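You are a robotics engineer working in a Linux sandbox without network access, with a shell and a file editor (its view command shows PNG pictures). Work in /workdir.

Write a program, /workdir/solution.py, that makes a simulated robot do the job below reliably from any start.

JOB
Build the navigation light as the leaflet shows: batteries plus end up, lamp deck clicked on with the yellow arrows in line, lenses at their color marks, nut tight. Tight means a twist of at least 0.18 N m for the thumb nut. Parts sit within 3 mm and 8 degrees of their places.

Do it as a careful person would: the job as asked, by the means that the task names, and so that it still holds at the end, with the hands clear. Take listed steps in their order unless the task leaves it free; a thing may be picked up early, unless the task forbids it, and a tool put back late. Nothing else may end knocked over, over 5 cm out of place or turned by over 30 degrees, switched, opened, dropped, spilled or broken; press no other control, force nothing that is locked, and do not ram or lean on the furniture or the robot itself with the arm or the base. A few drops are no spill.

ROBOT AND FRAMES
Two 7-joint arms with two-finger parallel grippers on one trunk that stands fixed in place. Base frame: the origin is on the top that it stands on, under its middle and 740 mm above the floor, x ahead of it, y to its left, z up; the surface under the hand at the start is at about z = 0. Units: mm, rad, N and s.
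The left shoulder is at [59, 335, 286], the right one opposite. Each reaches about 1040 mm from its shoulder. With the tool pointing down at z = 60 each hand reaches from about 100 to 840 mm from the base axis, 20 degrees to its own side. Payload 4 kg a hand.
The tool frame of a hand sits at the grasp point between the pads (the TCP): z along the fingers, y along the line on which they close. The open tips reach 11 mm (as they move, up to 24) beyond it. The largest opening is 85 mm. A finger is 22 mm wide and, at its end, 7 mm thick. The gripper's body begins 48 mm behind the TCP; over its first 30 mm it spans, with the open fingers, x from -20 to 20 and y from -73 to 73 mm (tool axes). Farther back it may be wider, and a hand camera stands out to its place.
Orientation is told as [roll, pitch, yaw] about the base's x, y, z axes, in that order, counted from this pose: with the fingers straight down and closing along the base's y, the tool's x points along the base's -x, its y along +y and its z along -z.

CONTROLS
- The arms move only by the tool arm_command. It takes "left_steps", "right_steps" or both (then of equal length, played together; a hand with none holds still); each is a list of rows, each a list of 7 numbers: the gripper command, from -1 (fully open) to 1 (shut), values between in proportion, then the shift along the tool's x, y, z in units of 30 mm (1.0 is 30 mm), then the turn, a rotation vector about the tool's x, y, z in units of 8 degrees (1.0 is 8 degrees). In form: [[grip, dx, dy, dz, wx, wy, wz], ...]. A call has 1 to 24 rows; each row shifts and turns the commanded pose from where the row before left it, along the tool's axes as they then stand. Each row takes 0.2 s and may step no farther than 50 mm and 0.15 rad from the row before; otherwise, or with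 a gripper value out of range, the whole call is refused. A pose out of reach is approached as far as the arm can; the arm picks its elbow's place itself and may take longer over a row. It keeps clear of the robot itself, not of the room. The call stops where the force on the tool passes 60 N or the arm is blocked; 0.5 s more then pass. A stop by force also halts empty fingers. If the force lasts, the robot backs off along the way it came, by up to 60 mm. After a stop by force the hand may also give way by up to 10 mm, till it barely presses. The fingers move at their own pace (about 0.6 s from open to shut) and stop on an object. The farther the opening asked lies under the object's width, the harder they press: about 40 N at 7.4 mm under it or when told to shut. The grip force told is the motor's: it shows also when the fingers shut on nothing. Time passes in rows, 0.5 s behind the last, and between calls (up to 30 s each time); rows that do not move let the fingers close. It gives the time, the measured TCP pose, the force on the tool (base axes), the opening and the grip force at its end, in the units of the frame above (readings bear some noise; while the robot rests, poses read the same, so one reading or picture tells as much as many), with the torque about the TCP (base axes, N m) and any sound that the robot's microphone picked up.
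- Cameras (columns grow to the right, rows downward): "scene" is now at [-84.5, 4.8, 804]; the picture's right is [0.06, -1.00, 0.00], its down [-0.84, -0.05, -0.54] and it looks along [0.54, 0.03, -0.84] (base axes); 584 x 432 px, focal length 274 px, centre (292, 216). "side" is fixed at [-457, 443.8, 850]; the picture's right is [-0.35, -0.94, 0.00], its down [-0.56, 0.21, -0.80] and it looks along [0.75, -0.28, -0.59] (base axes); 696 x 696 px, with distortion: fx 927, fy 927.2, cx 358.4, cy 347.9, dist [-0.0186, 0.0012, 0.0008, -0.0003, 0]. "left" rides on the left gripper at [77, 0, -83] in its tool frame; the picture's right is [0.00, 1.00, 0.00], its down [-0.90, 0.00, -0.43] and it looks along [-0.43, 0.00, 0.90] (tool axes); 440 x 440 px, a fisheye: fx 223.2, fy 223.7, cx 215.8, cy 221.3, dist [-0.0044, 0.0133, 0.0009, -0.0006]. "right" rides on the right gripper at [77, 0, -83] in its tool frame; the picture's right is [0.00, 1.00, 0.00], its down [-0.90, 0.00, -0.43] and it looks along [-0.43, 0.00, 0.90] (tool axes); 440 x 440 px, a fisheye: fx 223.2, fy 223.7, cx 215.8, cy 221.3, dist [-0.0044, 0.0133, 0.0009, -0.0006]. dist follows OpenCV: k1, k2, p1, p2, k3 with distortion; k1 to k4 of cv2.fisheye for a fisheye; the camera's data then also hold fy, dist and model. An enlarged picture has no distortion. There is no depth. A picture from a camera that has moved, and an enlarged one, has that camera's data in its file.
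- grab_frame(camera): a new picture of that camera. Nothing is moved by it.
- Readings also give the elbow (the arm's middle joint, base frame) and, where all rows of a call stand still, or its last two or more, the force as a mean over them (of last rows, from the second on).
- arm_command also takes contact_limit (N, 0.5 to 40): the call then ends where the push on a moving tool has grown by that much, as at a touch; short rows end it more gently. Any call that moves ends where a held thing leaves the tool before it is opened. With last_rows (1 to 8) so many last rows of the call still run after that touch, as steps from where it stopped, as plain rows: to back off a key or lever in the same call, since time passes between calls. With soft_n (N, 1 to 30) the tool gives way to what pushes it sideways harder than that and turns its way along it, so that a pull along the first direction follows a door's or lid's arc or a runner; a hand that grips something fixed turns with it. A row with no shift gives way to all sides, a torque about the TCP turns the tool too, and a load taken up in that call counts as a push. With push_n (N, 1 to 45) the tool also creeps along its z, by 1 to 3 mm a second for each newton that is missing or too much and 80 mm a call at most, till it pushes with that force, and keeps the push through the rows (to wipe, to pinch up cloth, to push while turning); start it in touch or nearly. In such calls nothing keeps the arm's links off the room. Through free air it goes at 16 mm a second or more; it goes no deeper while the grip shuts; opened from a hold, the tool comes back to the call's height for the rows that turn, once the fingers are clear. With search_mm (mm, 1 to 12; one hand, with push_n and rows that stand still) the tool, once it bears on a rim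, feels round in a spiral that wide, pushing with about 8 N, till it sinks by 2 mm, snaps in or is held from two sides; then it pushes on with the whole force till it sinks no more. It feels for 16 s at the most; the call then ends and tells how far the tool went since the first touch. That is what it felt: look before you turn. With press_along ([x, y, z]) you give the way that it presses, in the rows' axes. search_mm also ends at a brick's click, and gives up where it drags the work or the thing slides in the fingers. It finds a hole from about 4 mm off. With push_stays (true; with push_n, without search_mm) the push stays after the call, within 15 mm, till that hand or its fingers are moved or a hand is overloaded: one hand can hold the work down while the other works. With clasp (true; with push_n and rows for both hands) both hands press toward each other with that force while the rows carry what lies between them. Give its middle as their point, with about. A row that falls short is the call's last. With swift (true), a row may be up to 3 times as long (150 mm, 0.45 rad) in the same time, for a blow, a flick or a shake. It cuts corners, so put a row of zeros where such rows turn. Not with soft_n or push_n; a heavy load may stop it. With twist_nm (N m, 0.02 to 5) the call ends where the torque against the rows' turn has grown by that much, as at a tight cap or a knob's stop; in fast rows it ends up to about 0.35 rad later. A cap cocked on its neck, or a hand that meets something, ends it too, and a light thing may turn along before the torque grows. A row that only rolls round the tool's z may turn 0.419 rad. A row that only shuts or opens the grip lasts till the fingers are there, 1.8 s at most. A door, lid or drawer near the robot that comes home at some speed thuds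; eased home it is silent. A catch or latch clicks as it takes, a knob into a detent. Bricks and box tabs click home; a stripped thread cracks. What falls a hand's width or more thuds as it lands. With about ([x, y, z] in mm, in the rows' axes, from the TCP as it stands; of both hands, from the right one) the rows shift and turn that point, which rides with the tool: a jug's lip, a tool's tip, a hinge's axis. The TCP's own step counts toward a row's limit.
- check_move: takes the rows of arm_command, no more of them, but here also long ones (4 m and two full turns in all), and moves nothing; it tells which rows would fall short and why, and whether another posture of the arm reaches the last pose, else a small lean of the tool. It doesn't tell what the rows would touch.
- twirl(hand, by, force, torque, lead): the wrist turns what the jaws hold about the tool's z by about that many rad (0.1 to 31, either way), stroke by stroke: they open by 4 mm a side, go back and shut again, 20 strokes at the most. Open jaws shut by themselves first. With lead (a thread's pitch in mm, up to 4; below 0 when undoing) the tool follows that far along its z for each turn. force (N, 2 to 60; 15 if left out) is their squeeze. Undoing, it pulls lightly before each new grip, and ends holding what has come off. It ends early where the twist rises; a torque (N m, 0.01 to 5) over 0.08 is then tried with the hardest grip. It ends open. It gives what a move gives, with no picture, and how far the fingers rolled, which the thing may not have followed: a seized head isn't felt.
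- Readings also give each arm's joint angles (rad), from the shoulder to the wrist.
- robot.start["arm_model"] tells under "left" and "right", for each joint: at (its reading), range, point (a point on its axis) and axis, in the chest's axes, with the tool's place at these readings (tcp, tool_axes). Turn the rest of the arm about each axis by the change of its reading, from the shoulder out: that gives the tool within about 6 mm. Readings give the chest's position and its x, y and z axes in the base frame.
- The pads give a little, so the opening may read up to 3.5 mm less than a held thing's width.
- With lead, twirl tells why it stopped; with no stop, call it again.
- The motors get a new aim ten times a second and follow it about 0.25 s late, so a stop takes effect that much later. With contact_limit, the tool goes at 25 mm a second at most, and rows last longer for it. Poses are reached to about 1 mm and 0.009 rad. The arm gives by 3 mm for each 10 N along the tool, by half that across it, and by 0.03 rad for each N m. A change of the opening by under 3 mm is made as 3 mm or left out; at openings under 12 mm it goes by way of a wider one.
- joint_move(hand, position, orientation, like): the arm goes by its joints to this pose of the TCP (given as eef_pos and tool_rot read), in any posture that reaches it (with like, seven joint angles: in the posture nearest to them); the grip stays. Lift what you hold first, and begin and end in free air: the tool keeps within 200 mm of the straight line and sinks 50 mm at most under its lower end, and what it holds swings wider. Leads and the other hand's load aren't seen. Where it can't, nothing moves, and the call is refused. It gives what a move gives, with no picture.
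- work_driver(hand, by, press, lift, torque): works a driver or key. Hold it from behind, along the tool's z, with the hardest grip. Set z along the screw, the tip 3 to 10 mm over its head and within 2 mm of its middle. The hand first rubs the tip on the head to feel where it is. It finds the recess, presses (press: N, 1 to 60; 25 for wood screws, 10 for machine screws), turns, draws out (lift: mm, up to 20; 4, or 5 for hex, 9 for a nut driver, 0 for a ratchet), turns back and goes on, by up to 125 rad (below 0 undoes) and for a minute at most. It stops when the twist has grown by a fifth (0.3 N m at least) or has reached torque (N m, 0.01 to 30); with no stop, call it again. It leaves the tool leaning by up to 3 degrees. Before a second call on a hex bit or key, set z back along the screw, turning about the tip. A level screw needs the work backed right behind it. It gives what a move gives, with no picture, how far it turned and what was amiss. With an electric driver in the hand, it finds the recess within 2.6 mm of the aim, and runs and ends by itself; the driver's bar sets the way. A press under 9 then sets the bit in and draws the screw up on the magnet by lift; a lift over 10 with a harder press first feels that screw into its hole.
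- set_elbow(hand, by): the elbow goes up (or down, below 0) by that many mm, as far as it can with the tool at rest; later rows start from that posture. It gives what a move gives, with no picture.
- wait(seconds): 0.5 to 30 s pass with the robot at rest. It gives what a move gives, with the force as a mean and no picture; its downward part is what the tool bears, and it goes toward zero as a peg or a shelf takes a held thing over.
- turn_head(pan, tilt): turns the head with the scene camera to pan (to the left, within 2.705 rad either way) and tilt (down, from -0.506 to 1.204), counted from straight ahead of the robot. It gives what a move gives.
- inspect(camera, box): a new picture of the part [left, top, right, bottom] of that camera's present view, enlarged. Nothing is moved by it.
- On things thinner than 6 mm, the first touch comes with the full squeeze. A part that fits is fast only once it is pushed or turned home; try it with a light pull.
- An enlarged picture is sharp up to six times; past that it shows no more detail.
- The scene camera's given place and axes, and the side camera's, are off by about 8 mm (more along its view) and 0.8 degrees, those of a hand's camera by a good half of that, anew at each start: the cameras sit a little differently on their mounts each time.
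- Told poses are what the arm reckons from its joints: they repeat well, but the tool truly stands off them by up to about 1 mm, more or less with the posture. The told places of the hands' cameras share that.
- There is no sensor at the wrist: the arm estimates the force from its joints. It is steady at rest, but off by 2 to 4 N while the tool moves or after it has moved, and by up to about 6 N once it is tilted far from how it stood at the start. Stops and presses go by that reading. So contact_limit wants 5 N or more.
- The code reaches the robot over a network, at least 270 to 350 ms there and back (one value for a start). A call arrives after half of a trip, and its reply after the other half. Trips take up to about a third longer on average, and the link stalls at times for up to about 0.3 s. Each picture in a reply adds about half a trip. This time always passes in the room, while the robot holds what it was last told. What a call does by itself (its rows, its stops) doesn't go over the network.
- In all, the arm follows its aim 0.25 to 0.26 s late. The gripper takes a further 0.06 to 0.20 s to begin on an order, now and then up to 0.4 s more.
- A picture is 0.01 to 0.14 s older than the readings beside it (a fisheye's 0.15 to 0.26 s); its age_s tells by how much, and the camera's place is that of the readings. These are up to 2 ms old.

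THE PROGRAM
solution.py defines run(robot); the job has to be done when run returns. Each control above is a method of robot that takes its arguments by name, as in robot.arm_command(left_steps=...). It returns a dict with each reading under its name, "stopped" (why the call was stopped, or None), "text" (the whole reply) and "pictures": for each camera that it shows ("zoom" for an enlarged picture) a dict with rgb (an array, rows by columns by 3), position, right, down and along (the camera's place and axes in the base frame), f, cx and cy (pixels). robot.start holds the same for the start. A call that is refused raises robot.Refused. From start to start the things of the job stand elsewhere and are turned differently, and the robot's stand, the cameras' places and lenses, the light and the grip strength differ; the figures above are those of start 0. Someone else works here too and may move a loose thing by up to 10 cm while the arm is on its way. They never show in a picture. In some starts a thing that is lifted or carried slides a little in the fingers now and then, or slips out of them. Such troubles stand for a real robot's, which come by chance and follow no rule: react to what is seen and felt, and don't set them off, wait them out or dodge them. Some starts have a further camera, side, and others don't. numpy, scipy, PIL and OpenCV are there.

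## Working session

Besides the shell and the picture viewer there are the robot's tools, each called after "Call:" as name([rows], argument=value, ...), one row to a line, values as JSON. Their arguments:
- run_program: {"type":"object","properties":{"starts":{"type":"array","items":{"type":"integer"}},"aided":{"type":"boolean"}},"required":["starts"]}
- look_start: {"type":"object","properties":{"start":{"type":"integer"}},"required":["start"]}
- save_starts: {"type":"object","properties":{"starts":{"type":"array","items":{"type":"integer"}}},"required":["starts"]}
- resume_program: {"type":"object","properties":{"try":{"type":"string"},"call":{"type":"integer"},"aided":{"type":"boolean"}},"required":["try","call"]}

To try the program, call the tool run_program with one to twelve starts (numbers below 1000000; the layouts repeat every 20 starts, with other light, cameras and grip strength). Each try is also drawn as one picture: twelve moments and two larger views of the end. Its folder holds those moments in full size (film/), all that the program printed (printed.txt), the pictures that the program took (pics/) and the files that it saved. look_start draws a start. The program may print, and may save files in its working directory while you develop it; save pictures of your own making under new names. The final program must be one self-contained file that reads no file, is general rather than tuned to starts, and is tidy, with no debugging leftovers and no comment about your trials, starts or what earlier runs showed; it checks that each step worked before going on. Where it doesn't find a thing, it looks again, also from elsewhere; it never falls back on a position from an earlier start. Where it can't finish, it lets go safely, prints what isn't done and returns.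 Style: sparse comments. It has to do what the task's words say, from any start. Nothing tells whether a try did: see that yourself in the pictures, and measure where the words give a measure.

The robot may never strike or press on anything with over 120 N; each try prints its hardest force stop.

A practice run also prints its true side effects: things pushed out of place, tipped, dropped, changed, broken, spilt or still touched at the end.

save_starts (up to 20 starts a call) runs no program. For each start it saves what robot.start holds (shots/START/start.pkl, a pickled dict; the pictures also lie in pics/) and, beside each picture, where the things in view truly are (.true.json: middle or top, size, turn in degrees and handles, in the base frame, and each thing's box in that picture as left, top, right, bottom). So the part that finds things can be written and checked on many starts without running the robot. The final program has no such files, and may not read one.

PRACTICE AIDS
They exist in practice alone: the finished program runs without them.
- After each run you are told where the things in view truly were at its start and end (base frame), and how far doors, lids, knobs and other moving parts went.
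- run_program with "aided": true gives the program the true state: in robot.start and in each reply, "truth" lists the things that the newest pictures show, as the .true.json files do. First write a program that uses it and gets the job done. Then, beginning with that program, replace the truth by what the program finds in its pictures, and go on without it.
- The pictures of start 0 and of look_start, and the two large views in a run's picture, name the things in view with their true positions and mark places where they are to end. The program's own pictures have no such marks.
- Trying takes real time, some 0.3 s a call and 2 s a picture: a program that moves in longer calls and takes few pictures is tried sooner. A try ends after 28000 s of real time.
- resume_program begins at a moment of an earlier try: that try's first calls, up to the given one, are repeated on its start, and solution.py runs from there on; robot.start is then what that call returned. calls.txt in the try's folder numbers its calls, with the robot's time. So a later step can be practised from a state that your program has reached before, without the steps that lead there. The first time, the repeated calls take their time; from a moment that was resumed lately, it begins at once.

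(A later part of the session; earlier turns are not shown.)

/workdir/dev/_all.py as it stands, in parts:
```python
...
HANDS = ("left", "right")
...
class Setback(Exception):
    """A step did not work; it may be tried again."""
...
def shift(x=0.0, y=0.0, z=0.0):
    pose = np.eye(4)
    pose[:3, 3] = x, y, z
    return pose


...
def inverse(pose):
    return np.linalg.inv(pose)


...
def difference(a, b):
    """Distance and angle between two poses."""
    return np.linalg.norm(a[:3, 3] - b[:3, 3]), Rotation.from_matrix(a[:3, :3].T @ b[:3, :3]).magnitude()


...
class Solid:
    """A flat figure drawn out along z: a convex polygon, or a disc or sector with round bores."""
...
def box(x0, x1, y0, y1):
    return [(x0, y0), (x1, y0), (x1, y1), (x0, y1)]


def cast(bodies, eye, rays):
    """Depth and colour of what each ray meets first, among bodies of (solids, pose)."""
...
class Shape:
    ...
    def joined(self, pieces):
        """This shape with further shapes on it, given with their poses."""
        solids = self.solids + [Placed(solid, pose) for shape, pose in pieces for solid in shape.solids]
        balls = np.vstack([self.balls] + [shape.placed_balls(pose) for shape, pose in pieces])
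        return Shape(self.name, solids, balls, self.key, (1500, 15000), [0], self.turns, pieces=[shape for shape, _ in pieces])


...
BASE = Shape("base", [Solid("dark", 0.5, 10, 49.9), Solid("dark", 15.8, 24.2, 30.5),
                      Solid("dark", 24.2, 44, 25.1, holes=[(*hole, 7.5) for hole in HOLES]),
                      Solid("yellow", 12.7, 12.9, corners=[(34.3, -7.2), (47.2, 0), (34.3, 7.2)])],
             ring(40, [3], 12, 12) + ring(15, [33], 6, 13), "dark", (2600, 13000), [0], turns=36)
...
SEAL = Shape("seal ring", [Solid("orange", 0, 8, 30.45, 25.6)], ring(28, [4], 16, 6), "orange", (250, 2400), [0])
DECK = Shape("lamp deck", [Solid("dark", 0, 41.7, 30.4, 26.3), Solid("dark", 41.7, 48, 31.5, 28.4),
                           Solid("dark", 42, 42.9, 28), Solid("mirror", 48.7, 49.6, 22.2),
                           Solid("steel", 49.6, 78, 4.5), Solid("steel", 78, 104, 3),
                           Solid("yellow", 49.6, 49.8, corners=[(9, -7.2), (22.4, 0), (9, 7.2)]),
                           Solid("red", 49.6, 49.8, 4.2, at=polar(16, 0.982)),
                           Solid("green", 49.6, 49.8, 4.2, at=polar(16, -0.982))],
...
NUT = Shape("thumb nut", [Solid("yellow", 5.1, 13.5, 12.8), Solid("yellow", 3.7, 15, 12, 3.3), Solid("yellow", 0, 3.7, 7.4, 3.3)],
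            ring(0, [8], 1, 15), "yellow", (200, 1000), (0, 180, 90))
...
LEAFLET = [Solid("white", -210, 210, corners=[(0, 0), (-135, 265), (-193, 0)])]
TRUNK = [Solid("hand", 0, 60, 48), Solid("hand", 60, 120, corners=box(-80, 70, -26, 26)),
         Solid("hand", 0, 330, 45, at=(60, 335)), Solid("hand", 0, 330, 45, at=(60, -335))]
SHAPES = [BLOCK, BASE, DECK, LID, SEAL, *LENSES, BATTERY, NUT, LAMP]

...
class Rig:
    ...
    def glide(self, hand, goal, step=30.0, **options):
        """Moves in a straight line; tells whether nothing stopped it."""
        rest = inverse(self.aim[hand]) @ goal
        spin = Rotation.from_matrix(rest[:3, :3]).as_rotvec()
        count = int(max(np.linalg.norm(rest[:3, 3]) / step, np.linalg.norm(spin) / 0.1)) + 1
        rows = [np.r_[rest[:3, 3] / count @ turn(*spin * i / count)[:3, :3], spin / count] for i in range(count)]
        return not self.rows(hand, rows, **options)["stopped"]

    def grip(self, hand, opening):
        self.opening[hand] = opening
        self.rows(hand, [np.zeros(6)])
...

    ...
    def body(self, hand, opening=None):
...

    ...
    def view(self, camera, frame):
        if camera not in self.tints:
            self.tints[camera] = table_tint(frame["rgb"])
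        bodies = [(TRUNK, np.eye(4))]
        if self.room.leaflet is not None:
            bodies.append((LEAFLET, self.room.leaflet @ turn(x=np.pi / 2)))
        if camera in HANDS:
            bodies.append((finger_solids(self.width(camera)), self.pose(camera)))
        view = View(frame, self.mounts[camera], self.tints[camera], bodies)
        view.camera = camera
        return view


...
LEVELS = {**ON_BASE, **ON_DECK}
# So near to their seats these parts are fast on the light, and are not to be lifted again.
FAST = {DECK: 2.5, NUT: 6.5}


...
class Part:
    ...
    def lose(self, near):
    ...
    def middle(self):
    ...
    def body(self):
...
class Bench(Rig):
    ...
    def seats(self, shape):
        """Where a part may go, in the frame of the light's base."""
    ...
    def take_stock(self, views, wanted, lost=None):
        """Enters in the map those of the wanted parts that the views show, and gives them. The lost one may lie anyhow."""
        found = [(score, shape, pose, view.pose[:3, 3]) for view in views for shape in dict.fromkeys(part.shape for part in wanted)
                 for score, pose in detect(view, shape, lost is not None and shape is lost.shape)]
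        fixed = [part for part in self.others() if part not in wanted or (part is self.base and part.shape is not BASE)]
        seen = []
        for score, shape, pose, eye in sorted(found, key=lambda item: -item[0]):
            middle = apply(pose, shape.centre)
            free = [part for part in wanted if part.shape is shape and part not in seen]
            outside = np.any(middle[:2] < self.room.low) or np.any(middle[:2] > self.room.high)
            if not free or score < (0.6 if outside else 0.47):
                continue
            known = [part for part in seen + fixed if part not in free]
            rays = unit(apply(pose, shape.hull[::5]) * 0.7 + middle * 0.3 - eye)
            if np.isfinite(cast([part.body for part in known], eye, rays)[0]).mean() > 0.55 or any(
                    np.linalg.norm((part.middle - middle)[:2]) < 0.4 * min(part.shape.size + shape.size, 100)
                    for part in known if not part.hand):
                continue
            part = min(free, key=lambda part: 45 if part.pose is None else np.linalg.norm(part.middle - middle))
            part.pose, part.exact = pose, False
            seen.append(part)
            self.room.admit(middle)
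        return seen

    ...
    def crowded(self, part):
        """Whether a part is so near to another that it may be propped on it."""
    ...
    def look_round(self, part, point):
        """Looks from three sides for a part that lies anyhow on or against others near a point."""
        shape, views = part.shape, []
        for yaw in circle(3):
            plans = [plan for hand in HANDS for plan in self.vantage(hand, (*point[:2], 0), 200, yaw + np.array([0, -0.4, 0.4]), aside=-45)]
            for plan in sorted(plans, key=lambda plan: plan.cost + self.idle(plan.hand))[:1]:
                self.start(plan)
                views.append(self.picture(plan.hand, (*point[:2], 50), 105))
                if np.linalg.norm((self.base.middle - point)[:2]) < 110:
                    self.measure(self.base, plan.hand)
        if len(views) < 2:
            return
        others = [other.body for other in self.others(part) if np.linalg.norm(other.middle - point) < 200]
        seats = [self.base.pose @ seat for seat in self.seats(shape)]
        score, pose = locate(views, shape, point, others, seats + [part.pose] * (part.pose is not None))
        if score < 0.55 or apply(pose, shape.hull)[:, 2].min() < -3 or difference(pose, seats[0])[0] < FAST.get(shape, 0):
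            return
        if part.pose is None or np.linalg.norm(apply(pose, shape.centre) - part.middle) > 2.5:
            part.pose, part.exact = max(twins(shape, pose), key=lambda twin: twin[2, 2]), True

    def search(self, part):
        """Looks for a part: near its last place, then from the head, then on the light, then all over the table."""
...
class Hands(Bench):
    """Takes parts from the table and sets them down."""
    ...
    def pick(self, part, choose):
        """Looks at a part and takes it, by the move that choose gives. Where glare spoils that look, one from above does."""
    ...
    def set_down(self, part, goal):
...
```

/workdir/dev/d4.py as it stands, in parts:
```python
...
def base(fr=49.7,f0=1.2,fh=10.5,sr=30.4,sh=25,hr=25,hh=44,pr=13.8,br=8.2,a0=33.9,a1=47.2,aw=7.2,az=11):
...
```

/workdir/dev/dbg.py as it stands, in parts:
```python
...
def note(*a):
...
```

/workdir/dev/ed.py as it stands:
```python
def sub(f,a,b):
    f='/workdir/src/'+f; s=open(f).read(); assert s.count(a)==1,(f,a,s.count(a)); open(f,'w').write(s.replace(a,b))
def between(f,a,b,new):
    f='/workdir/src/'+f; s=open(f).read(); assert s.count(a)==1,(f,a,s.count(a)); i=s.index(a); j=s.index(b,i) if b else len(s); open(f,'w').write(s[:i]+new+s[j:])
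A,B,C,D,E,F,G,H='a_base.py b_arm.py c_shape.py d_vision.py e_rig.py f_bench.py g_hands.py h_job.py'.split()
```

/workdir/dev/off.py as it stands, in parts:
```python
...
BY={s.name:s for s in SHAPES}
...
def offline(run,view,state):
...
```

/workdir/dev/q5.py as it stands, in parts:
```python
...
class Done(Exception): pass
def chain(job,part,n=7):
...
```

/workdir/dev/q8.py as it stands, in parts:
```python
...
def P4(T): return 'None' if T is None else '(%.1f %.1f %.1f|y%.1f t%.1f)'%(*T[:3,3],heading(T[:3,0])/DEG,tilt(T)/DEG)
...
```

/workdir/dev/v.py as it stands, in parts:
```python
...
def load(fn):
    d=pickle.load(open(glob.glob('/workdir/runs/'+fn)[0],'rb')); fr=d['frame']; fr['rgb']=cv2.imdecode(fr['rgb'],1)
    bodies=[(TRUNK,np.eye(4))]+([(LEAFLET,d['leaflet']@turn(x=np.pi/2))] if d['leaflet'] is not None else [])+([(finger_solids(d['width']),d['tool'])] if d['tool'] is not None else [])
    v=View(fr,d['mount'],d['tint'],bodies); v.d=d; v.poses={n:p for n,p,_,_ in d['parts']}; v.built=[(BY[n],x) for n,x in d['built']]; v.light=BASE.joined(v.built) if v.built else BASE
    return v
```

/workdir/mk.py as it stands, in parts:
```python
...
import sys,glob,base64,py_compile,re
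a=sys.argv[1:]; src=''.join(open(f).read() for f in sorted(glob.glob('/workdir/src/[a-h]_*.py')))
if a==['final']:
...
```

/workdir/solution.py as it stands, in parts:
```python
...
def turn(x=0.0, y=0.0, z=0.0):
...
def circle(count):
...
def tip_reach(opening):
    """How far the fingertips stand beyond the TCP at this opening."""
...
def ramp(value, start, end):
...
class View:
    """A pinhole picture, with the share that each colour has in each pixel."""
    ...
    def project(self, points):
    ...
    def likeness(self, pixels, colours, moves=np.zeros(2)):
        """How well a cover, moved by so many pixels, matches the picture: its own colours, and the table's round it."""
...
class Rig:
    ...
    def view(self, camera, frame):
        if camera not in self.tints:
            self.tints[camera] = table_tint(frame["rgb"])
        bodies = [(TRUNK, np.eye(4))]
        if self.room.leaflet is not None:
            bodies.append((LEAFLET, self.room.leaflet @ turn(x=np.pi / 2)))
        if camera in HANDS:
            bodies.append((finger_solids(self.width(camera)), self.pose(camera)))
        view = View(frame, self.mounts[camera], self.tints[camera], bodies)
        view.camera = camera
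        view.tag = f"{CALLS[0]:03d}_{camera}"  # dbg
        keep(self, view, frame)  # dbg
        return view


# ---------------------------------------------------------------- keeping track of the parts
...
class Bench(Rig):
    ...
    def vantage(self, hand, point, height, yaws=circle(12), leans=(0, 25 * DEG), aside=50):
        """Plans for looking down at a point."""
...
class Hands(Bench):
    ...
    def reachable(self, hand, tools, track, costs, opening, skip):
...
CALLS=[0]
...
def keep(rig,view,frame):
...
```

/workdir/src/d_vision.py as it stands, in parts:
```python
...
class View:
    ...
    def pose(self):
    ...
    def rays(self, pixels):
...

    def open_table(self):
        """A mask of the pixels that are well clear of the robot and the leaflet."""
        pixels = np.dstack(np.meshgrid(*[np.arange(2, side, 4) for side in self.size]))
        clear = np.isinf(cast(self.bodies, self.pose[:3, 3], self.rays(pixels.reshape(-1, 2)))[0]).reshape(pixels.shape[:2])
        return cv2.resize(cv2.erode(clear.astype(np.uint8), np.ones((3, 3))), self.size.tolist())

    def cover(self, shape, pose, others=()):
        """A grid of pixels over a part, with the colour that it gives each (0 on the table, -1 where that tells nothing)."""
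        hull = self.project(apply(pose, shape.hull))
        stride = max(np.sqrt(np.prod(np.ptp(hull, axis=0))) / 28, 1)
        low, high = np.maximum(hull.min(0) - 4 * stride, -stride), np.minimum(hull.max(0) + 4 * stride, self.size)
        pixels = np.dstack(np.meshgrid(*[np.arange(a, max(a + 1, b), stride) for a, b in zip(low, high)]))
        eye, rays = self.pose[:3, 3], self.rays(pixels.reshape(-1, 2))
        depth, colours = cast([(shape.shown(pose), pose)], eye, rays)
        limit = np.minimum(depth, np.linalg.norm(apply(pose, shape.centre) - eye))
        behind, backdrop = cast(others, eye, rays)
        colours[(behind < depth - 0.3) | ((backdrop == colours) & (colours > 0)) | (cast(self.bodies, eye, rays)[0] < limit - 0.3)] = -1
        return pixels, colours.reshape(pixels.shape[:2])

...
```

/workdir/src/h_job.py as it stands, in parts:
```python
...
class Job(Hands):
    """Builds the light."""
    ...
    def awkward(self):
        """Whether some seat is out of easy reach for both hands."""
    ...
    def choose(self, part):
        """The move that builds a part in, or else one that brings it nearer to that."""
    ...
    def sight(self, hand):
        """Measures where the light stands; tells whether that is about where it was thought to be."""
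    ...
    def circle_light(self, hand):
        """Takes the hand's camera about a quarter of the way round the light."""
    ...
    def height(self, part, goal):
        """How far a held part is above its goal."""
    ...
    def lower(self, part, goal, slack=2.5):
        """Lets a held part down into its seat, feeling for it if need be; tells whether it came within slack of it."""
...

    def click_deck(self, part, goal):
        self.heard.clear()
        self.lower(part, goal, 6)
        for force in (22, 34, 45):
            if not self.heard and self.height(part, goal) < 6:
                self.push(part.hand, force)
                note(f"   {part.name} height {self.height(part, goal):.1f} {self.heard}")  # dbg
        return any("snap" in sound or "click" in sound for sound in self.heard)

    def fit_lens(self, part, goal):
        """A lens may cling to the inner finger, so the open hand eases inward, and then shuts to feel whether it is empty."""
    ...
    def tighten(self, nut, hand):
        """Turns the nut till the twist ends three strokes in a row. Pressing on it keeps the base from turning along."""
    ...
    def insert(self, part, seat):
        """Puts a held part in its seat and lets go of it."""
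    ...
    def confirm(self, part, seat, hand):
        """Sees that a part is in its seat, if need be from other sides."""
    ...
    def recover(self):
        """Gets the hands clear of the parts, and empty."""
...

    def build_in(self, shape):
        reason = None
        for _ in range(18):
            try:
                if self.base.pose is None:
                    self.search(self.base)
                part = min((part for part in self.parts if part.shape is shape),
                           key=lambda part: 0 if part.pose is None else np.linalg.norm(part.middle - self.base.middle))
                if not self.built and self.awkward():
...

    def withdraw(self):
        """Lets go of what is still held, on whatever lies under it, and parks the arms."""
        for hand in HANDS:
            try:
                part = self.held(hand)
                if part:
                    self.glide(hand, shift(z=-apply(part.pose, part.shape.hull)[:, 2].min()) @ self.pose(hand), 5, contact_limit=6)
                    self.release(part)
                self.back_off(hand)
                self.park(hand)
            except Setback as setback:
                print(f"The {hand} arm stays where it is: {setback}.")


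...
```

```bash
cd /workdir/dev; python - <<'X'
from ed import *
sub(C,'''TRUNK = [Solid("hand", 0, 60, 48), Solid("hand", 60, 120, corners=box(-80, 70, -26, 26)),
         Solid("hand", 0, 330, 45, at=(60, 335)), Solid("hand", 0, 330, 45, at=(60, -335))]
''','''TRUNK = [Solid("hand", 0, 60, 48), Solid("hand", 60, 120, corners=box(-80, 70, -26, 26))]
SHOULDERS = [Solid("hand", 0, 330, 45, at=(60, y)) for y in (-335, 335)]
''')
sub(E,'bodies = [(TRUNK, np.eye(4))]','bodies = [(TRUNK, np.eye(4)), (SHOULDERS, np.eye(4))]')
between(D,'    def open_table(self):','    def cover(self','''    def open_table(self):
        """A mask of the pixels that are well clear of the trunk, the fingers and the leaflet."""
        pixels = np.dstack(np.meshgrid(*[np.arange(2, side, 4) for side in self.size]))
        bodies = [body for body in self.bodies if body[0] is not SHOULDERS]
        clear = np.isinf(cast(bodies, self.pose[:3, 3], self.rays(pixels.reshape(-1, 2)))[0]).reshape(pixels.shape[:2])
        return cv2.resize(cv2.erode(clear.astype(np.uint8), np.ones((3, 3))), self.size.tolist())

''')
sub(F,'''# So near to their seats these parts are fast on the light, and are not to be lifted again.
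FAST = {DECK: 2.5, NUT: 6.5}
''','')
sub(F,''' or difference(pose, seats[0])[0] < FAST.get(shape, 0):''',':')
sub(H,'''    def click_deck(self, part, goal):
        self.heard.clear()
        self.lower(part, goal, 6)
        for force in (22, 34, 45):
            if not self.heard and self.height(part, goal) < 6:
''','''    def clicked(self):
        return any("snap" in sound or "click" in sound for sound in self.heard)

    def click_deck(self, part, goal):
        self.heard.clear()
        self.lower(part, goal, 6)
        for force in (22, 34, 45):
            if not self.clicked() and self.height(part, goal) < 6:
''')
sub(H,'''        return any("snap" in sound or "click" in sound for sound in self.heard)

    def fit_lens''','''        return self.clicked()

    def fit_lens''')
between(H,'    def build_in(self, shape):','    def withdraw','''    def is_fast(self, part):
        """Whether a part that was found again has clicked or is screwed on to the light, so that it must not be lifted."""
        gap = difference(part.pose, self.base.pose @ self.seats(part.shape)[0])[0]
        return (part.shape is DECK and gap < 2.5 and self.clicked()) or (part.shape is NUT and gap < 6.5)

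    def advance(self, part):
        """Builds a part in and gives its seat, or else only makes that easier and gives None."""
        shape = part.shape
        if part.pose is None:
            self.search(part)
        if self.is_fast(part):
            hand, seat = HANDS[int(self.base.middle[1] < 0)], self.seats(shape)[0]
            self.circle_light(hand)
            if shape is NUT:
                self.tighten(part, hand)
        else:
            if not self.built and self.awkward():
                part = self.base
            move = self.pick(part, lambda: self.choose(part))
            if not move.building:
                return self.set_down(part, move.goal)
            hand, seat = move.hand, min(self.seats(shape), key=lambda seat: difference(self.base.pose @ seat, move.goal)[0])
            self.insert(part, seat)
        if shape is not SEAL:
            self.confirm(part, seat, hand)
        return seat

    def build_in(self, shape):
        reason = None
        self.heard.clear()
        for _ in range(18):
            try:
                if self.base.pose is None:
                    self.search(self.base)
                part = min((part for part in self.parts if part.shape is shape),
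                           key=lambda part: 0 if part.pose is None else np.linalg.norm(part.middle - self.base.middle))
                seat = self.advance(part)
            except Setback as setback:
                note("SETBACK", setback)  # dbg
                print(f"Setback: {setback}.")
                self.recover()
                if isinstance(setback, Missing) and isinstance(reason, Missing):
                    raise
                reason = setback
                continue
            if seat is not None:
                self.parts.remove(part)
                self.built.append((shape, seat))
                self.base.shape = BASE.joined(self.built)
                return
        raise Setback(reason or f"the {shape.name} cannot be brought into reach")

''')
X
sed -i 's/bodies=\[(TRUNK,np.eye(4))\]+/bodies=[(TRUNK,np.eye(4)),(SHOULDERS,np.eye(4))]+/' v.py; python q8.py | grep -E "\(0\.(4[6-9]|[5-9])" | cut -c1-150
cat > q9.py <<'X'
from off import *
import os
exec(open('q5.py').read().split('runs=')[0].split('class Done(Exception): pass')[1])
from v import load, detect as vdetect, BY as VBY
rng=np.random.default_rng(0)
for run,view,state,name in (('047_start114',410,361,'lamp ring'),('047_start125',383,376,'white lens')):
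    job=offline(run,view,state); part=next(p for p in job.parts if p.name==name)
    part.pose=max(vdetect(load(f'{run}/v{view}_*'),VBY[name],True),key=lambda g:g[0])[1]
    print(run,P4(part.pose),job.crowded(part),*chain(job,part),flush=True)
X
python q9.py
```

```text
047_start114 v410_left.pkl VIS [(0.59, [442.0, 125.0, 9.0], 90)] 0.2s
047_start114 v419_left.pkl VIS [(0.55, [442.0, 124.0, 9.0], 90)] 0.1s
047_start125 v383_right.pkl VIS [(0.67, [65.0, 12.0, 8.0], 90)] 0.9s
047_start125 v419_right.pkl VIS [(0.53, [56.0, 19.0, 8.0], 90)] 0.5s
047_start125 v450_left.pkl VIS [(0.59, [66.0, 14.0, 8.0], 90)] 0.8s
045_start126 v499_right.pkl  [(0.81, [508.0, -68.0, 8.0], 90)] 0.6s
045_start126 v512_scene.pkl  [(0.61, [512.0, -66.0, 8.0], 90)] 0.4s
045_start126 v529_left.pkl  [(0.5, [82.0, 317.0, 8.0], 90)] 0.4s
045_start126 v543_right.pkl  [(0.65, [508.0, -64.0, 8.0], 90)] 0.6s
045_start126 v572_right.pkl  [(0.83, [507.0, -68.0, 8.0], 90)] 0.2s
047_start114 (441.0 114.6 9.0|y93.2 t90.0) False l(310.0 25.1 9.0|y-90.0 t90.0)c5.4 l(310.0 15.0 0.0|y0.0 t0.0)c2.7 OK
047_start125 (82.8 12.0 27.6|y-160.1 t90.0) True NONE
```

```bash
cd /workdir/dev; python - <<'X'
from ed import *
sub(F,'''            if not free or score < (0.6 if outside else 0.47):
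''','''            in_shoulder = any(np.linalg.norm(middle - arm.column[0, :3]) < 60 for arm in self.arms.values())
            if not free or in_shoulder or score < (0.6 if outside else 0.47):
''')
sub(H,'''                return self.set_down(part, move.goal)
            hand, seat''','''                self.set_down(part, move.goal)
                return None
            hand, seat''')
X
cat > x_fast.py <<'X'

_carry=Hands.carry
def carry(self,part,goal,building):
    _carry(self,part,goal,building)
    if building and part.shape is DECK and not getattr(part,'tested',0):
        part.tested=1; hand=part.hand
        self.sight(hand); goal=self.base.pose@self.seats(DECK)[0]
        self.glide(hand,shift(z=self.height(part,goal))@goal@inverse(part.in_hand)); self.glide(hand,shift(z=25)@goal@inverse(part.in_hand))
        near=part.middle; part.hand=None; self.grip(hand,30)
        part.lose(near); note('DROP',part.name,near); raise Setback(f'the {part.name} slipped (test)')
Hands.carry=carry
_confirm=Job.confirm
def confirm(self,part,seat,hand):
    if part.shape is DECK and not getattr(part,'t2',0):
        part.t2=1; part.lose(self.base.middle); raise Setback('confirm failed (test)')
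    _confirm(self,part,seat,hand)
Job.confirm=confirm
_tighten=Job.tighten
def tighten(self,nut,hand):
    if not getattr(nut,'t2',0):
        nut.t2=1; self.grip(hand,39); self.glide(hand,self.pose(hand)@shift(z=-60),step=15); nut.lose(self.base.middle); raise Setback('not tight (test)')
    _tighten(self,nut,hand)
Job.tighten=tighten
X
cd ..; ./mk.py resume runs/047_start126/state_224.pkl extra dev/x_fast.py
```

```text
(no output)
```

Call:
resume_program(try="047_start126", call=224)

```text
start 126: the program ran to its end; ended at 1399 s after 399 calls; force stops 0; side effects: none; picture: runs/048_start126/film.png
truly, at the start (base frame, mm): light base middle [337.0, -116.0, 22.0], turned 80.0 degrees; battery middle [492.0, -126.0, 25.0], turned -110.0 degrees; battery middle [492.0, 173.0, 25.0], turned -9.0 degrees; battery middle [315.0, 155.0, 25.0], turned -99.0 degrees; battery middle [318.0, -237.0, 25.0], turned -126.0 degrees; seal ring middle [243.0, 76.0, 4.0], turned 8.0 degrees; lamp ring middle [141.0, -248.0, 10.0], turned -175.0 degrees; lens segment middle [227.0, 243.0, 18.0], turned 62.0 degrees; lens segment middle [465.0, 38.0, 18.0], turned -80.0 degrees; lens segment middle [96.0, 249.0, 18.0], turned -54.0 degrees; lid middle [415.0, -348.0, 8.0], turned -177.0 degrees; lamp deck middle [144.0, -160.0, 32.0], turned 158.0 degrees; thumb nut middle [232.0, -382.0, 8.0], turned 70.0 degrees; cell block middle [370.0, 118.0, 9.0], turned -90.0 degrees; navigation light leaflet middle [625.0, -91.0, 133.0], turned -89.0 degrees
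truly, at the end (base frame, mm): light base middle [340.0, -115.0, 22.0], turned 72.0 degrees; battery middle [347.0, -128.0, 43.0], turned -53.0 degrees; battery middle [329.0, -121.0, 43.0], turned -22.0 degrees; battery middle [352.0, -109.0, 43.0], turned -11.0 degrees; battery middle [334.0, -103.0, 43.0], turned 14.0 degrees; seal ring middle [341.0, -115.0, 28.0], turned -7.0 degrees; lamp ring middle [341.0, -115.0, 90.0], turned -153.0 degrees; lens segment middle [324.0, -128.0, 92.0], turned -142.0 degrees; lens segment middle [335.0, -95.0, 92.0], turned 105.0 degrees; lens segment middle [359.0, -122.0, 92.0], turned -19.0 degrees; lid middle [341.0, -115.0, 116.0], turned -97.0 degrees; lamp deck middle [340.0, -115.0, 84.0], turned 73.0 degrees; thumb nut middle [340.0, -115.0, 131.0], turned -29.0 degrees
Setback: the lamp deck slipped (test).
Setback: confirm failed (test).
Setback: the fingers missed the white lens.
Setback: not tight (test).
```

```bash
cd /workdir; python dev/sum.py 048 | cut -c1-200; grep -B8 -A4 "missed the white" runs/048_start126/log.txt | cut -c1-220
```

```text
== 048_start126 END 1398.5 1797 191 Setback: the lamp deck slipped (test).
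Setback: confirm failed (test).
Setback: the fingers missed the white lens.
Setback: not tight (test).

  #0 pick lamp deck right False cost 2.20 tool (138.4 -175.8 30.8|y31.0 t60.5) goal (220.0 15.0 0.0|y0.0 t0.0)
  #254 SETBACK the lamp deck slipped (test)
  #254 search lamp deck [ 338.87 -116.04  108.2 ]
  #306 SETBACK confirm failed (test)
  #306 search lamp deck [ 335.81 -115.28   34.25]
  #364 pick white lens right False cost 4.93 tool (99.2 232.3 45.2|y37.7 t18.0) goal (240.3 -16.7 0.0|y60.0 t0.0)
  #376 SETBACK the fingers missed the white lens
  #376 pick white lens right False cost 8.46 tool (89.0 236.5 44.3|y36.4 t35.0) goal (266.7 9.7 0.0|y-150.0 t0.0)
  #413 white lens FEEL at 4.6
  #490 pick thumb nut right False cost 1.36 tool (238.8 -373.5 27.2|y180.0 t20.0) goal (280.0 0.0 0.0|y0.0 t0.0)
  #529 SETBACK not tight (test)
  #529 search thumb nut [ 337.99 -115.94   68.25]
  seal ['snap@-1.4'] 
  nut h10.6 h6.2 2.29 2.3 1.3 0.6 1.23 0.15 0.25 0.31 
  conf .74 .85 .74 .65 .57 .79 .77 
  low ['#278 base 0.27', '#281 base 0.29', '#284 base 0.26', '#330 base 0.28', '#333 base 0.31', '#336 base 0.27']
  #369 [725.1] joint r  p[78.2, 216.3, 125.3] r[0.002, -0.314, 0.66] F[-1.5, 1.0, 1.1] Tz-0.04 w30.0/0.1  
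  #370 [726.5] arm_c r  p[78.6, 216.7, 125.8] r[0.0, -0.314, 0.66] F[-1.2, 0.7, 0.7] Tz-0.04 w24.9/0.1  
   measure white lens 0.91 (85.0 263.9 0.0|y-53.6 t0.0) was (89.6 255.7 -0.0|y-52.3 t0.0) 
  #372 [728.8] arm_c r  p[86.4, 234.2, 75.5] r[-0.004, -0.312, 0.634] F[-1.7, 0.4, 1.0] Tz0.01 w24.9/0.1  
  #373 [730.3] arm_c r {'contact_limit': 9} p[88.7, 235.5, 68.2] r[-0.002, -0.314, 0.634] F[-0.7, 1.3, 1.4] Tz0.04 w24.9/0.2  right hand out of reach, approached as far as the arm can: row 3 (row 3: the arm would meet th
  #374 [731.8] arm_c r  p[88.6, 235.6, 68.2] r[-0.002, -0.314, 0.634] F[-0.6, 1.3, 1.5] Tz0.05 w0.0/33.7  
  #375 [733.3] arm_c r  p[88.6, 235.6, 68.2] r[-0.002, -0.314, 0.634] F[-0.7, 1.3, 1.4] Tz0.04 w24.9/0.1  
  #376 [734.8] arm_c r  p[67.5, 220.3, 148.8] r[-0.002, -0.312, 0.635] F[-2.0, 1.3, 0.7] Tz-0.21 w24.9/0.0  
SETBACK the fingers missed the white lens
pick white lens right False cost 8.46 tool (89.0 236.5 44.3|y36.4 t35.0) goal (266.7 9.7 0.0|y-150.0 t0.0)
  #377 [738.9] joint r  p[50.0, 207.7, 114.0] r[-0.007, -0.613, 0.635] F[-1.9, 1.3, -0.2] Tz-0.24 w24.9/0.2  
  #378 [740.1] arm_c r  p[50.0, 207.6, 114.0] r[-0.007, -0.613, 0.635] F[-1.9, 1.3, -0.1] Tz-0.24 w24.9/0.1  
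   measure white lens 0.92 (85.5 264.3 0.0|y-53.9 t0.0) was (85.0 263.9 0.0|y-53.6 t0.0) 
```

```bash
cd /workdir; ./mk.py final; python - <<'X'
import ast,re,collections
src=open('/workdir/solution.py').read(); t=ast.parse(src)
words=collections.Counter(re.findall(r'[A-Za-z_]\w*',src))
defs=[n.name for n in ast.walk(t) if isinstance(n,(ast.FunctionDef,ast.ClassDef))]+[x.id for n in t.body if isinstance(n,ast.Assign) for x in ast.walk(n.targets[0]) if isinstance(x,ast.Name)]
print('once:',[d for d in defs if words[d]<2])
loads=collections.Counter(n.attr for n in ast.walk(t) if isinstance(n,ast.Attribute) and isinstance(n.ctx,ast.Load))
print('attr never read:',{n.attr for n in ast.walk(t) if isinstance(n,ast.Attribute) and isinstance(n.ctx,ast.Store) and not loads[n.attr]})
for f in ast.walk(t):
    if isinstance(f,ast.FunctionDef):
        ld={n.id for n in ast.walk(f) if isinstance(n,ast.Name) and isinstance(n.ctx,ast.Load)}
        st={n.id for n in ast.walk(f) if isinstance(n,ast.Name) and isinstance(n.ctx,ast.Store)}|{a.arg for a in f.args.args}
        u=st-ld-{'_','self'}
        if u: print(f.name,u)
for i,l in enumerate(src.split('\n'),1):
    if len(l)>130: print(i,len(l),l.strip()[:150])
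print(re.findall(r'.*\n\n\n\n.*',src)); print([l for l in src.split('\n') if '#' in l])
X
```

```text
once: ['run']
attr never read: {'camera'}
14 138 COLOURS = ("table", "dark", "white", "red", "green", "blue", "yellow", "orange", "wood", "steel", "mirror", "led", "hand", "grey", "cell")
397 131 BLOCK = Shape("cell block", [Solid("wood", 0, 18, corners=box(-80, 80, -22, 22), holes=[(x, 0, 7.5) for x in (-57, -19, 19, 57)])],
467 133 share["led"] = np.minimum(grey + share["yellow"] + share["wood"] + pale * ramp(red, 0.06, 0.12) * ramp(light, 1.05, 1.25), 1)
515 136 colours[(behind < depth - 0.3) | ((backdrop == colours) & (colours > 0)) | (cast(self.bodies, eye, rays)[0] < limit - 0.3)] = -1
696 135 pose, quality = fit(shape.shown(pose), pose, [view], reach=5.5, others=others, frame=shift(*apply(pose, shape.centre)))
724 132 inside, halo = view.likeness(*view.cover(shape, pose, others), view.project(middle + shifts) - view.project(middle))
756 132 poses = [shift(*disc[:2]) @ turn(z=yaw) @ shift(21, -101) for disc in discs if np.hypot(*disc[:2]) < 1100 for yaw in circle(72)]
1101 131 found = [(score, shape, pose, view.pose[:3, 3]) for view in views for shape in dict.fromkeys(part.shape for part in wanted)
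1136 131 self.take_stock((self.picture("scene", tile, 150) for tile in tiles), [part for part in self.parts if not part.hand], lost)
1190 140 plans = [plan for hand in HANDS for plan in self.vantage(hand, (*point[:2], 0), 200, yaw + np.array([0, -0.4, 0.4]), aside=-45)]
1237 133 pose, quality = fit(shape.shown(pose), pose, [view], reach=reach, others=others, frame=shift(*apply(pose, shape.centre)))
1439 133 return self.reachable(hand, tools, lambda tool: [tool @ shift(z=-STANDOFF), tool @ shift(z=-30), tool, shift(z=rise) @ tool],
1475 134 for plan in self.landings(hand, part, width, [(pose, grasp.pose) for pose, grasp, _ in options], building, costs)[:1]:
1496 131 return [shift(*spot) @ turn(z=yaw) @ rest for yaw in (circle(12) if part.shape in LENSES or 0.1 < tilt(rest) < 3 else [0])]
1839 137 tools = [frame @ shift(inner - opening / 2) @ turn(z=side * np.pi / 2) @ DOWN @ shift(z=-tip_reach(opening)) for side in (-1, 1)]
1840 131 for plan in self.plans(hand, [[shift(z=z) @ tool for z in (110, level)] for tool in tools], 0.0, opening, [self.base])[:1]:
2043 131 self.glide(hand, shift(z=-apply(part.pose, part.shape.hull)[:, 2].min()) @ self.pose(hand), 5, contact_limit=6)
['        return (gap - radii).min(1)\n\n\n\n# ---------------------------------------------------------------- shapes']
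['# ---------------------------------------------------------------- arms and free space', '# ---------------------------------------------------------------- shapes', '# ---------------------------------------------------------------- seeing', '# ---------------------------------------------------------------- moving and looking', '# ---------------------------------------------------------------- keeping track of the parts', "# Heights of a part's bottom in its seat and where it first meets the light, over the base's or else the deck's bottom.", '# ---------------------------------------------------------------- picking up and putting down', '# ---------------------------------------------------------------- the job', '# Ways in which the seal ring hangs on the battery holder: shift toward its low side, height, tilt in degrees.']
```

```bash
cd /workdir/dev; cp -r ../src src_before_tidy; python - <<'X'
from ed import *
import ast,glob
def tree():
    s=''.join(open(f).read() for f in sorted(glob.glob('/workdir/src/[a-h]_*.py')))
    return ast.dump(ast.parse(''.join(l for l in s.splitlines(True) if not l.rstrip().endswith('# dbg'))))
sub(E,'        view.camera = camera\n','        view.camera = camera  # dbg\n')
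before=tree()
def brk(f,a,at,indent):
    sub(f,a+' '+at,a+'\n'+' '*indent+at)
brk(A,'"orange",','"wood", "steel"',11)
brk(C,'corners=box(-80, 80, -22, 22),','holes=',35)
brk(D,'share["wood"]','+ pale * ramp(red',34)
brk(D,'(colours > 0))','| (cast(self.bodies',16)
brk(D,'reach=5.5, others=others,','frame=',36)
brk(D,'view.likeness(*view.cover(shape, pose, others),','view.project(middle + shifts)',45)
brk(D,'@ shift(21, -101)','for disc in discs',13)
brk(F,'for view in views','for shape in dict.fromkeys',17)
brk(F,'for tile in tiles),','[part for part',24)
brk(F,'plans = [plan for hand in HANDS','for plan in self.vantage(hand, (*point',21)
brk(F,'reach=reach, others=others,','frame=',32)
brk(G,'return self.reachable(hand, tools,','lambda tool',30)
brk(G,'for pose, grasp, _ in options],','building, costs)',42)
brk(G,'@ turn(z=yaw) @ rest','for yaw in (circle(12)',16)
brk(H,'shift(z=-tip_reach(opening))','for side in (-1, 1)]',17)
brk(H,'for z in (110, level)] for tool in tools],','0.0, opening',31)
brk(H,'[:, 2].min()) @ self.pose(hand),','5, contact_limit',31)
s=open('/workdir/src/'+C).read(); open('/workdir/src/'+C,'w').write('\n\n'+s.lstrip('\n'))
s=open('/workdir/src/'+B).read(); open('/workdir/src/'+B,'w').write(s.rstrip('\n')+'\n')
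assert tree()==before
sub(E,'''        view = View(frame, self.mounts[camera], self.tints[camera], bodies)
        view.camera = camera  # dbg
''','''        view = View(frame, self.mounts[camera], self.tints[camera], bodies)  # dbg
        view.camera = camera  # dbg
''')
sub(E,'''        keep(self, view, frame)  # dbg
        return view
''','''        keep(self, view, frame)  # dbg
        return view  # dbg
        return View(frame, self.mounts[camera], self.tints[camera], bodies)
''')
X
cd ..; ./mk.py final; awk 'length>130' solution.py | wc -l; grep -c "dbg\|note(\|CALLS" solution.py; grep -n -B3 -A2 "^# ------" solution.py | head -24; wc -l solution.py; cp solution.py dev/solution_final.py
```

```text
0
0
81-DOWN = turn(y=np.pi)
82-
83-
84:# ---------------------------------------------------------------- arms and free space
85-
86-def tip_reach(opening):
--
213-        return (gap - radii).min(1)
214-
215-
216:# ---------------------------------------------------------------- shapes
217-
218-def chord(eye, rays, x, y, radius):
--
403-SHAPES = [BLOCK, BASE, DECK, LID, SEAL, *LENSES, BATTERY, NUT, LAMP]
404-
405-
406:# ---------------------------------------------------------------- seeing
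407-
408-ON_TABLE = np.array([30, 30, 0.02, 1e-4, 1e-4, 0.5])
--
766-                    for yaw in (0, -step, step)), key=score)
767-    return pose if score(pose) > 0.4 else None
768-
2074 solution.py
```

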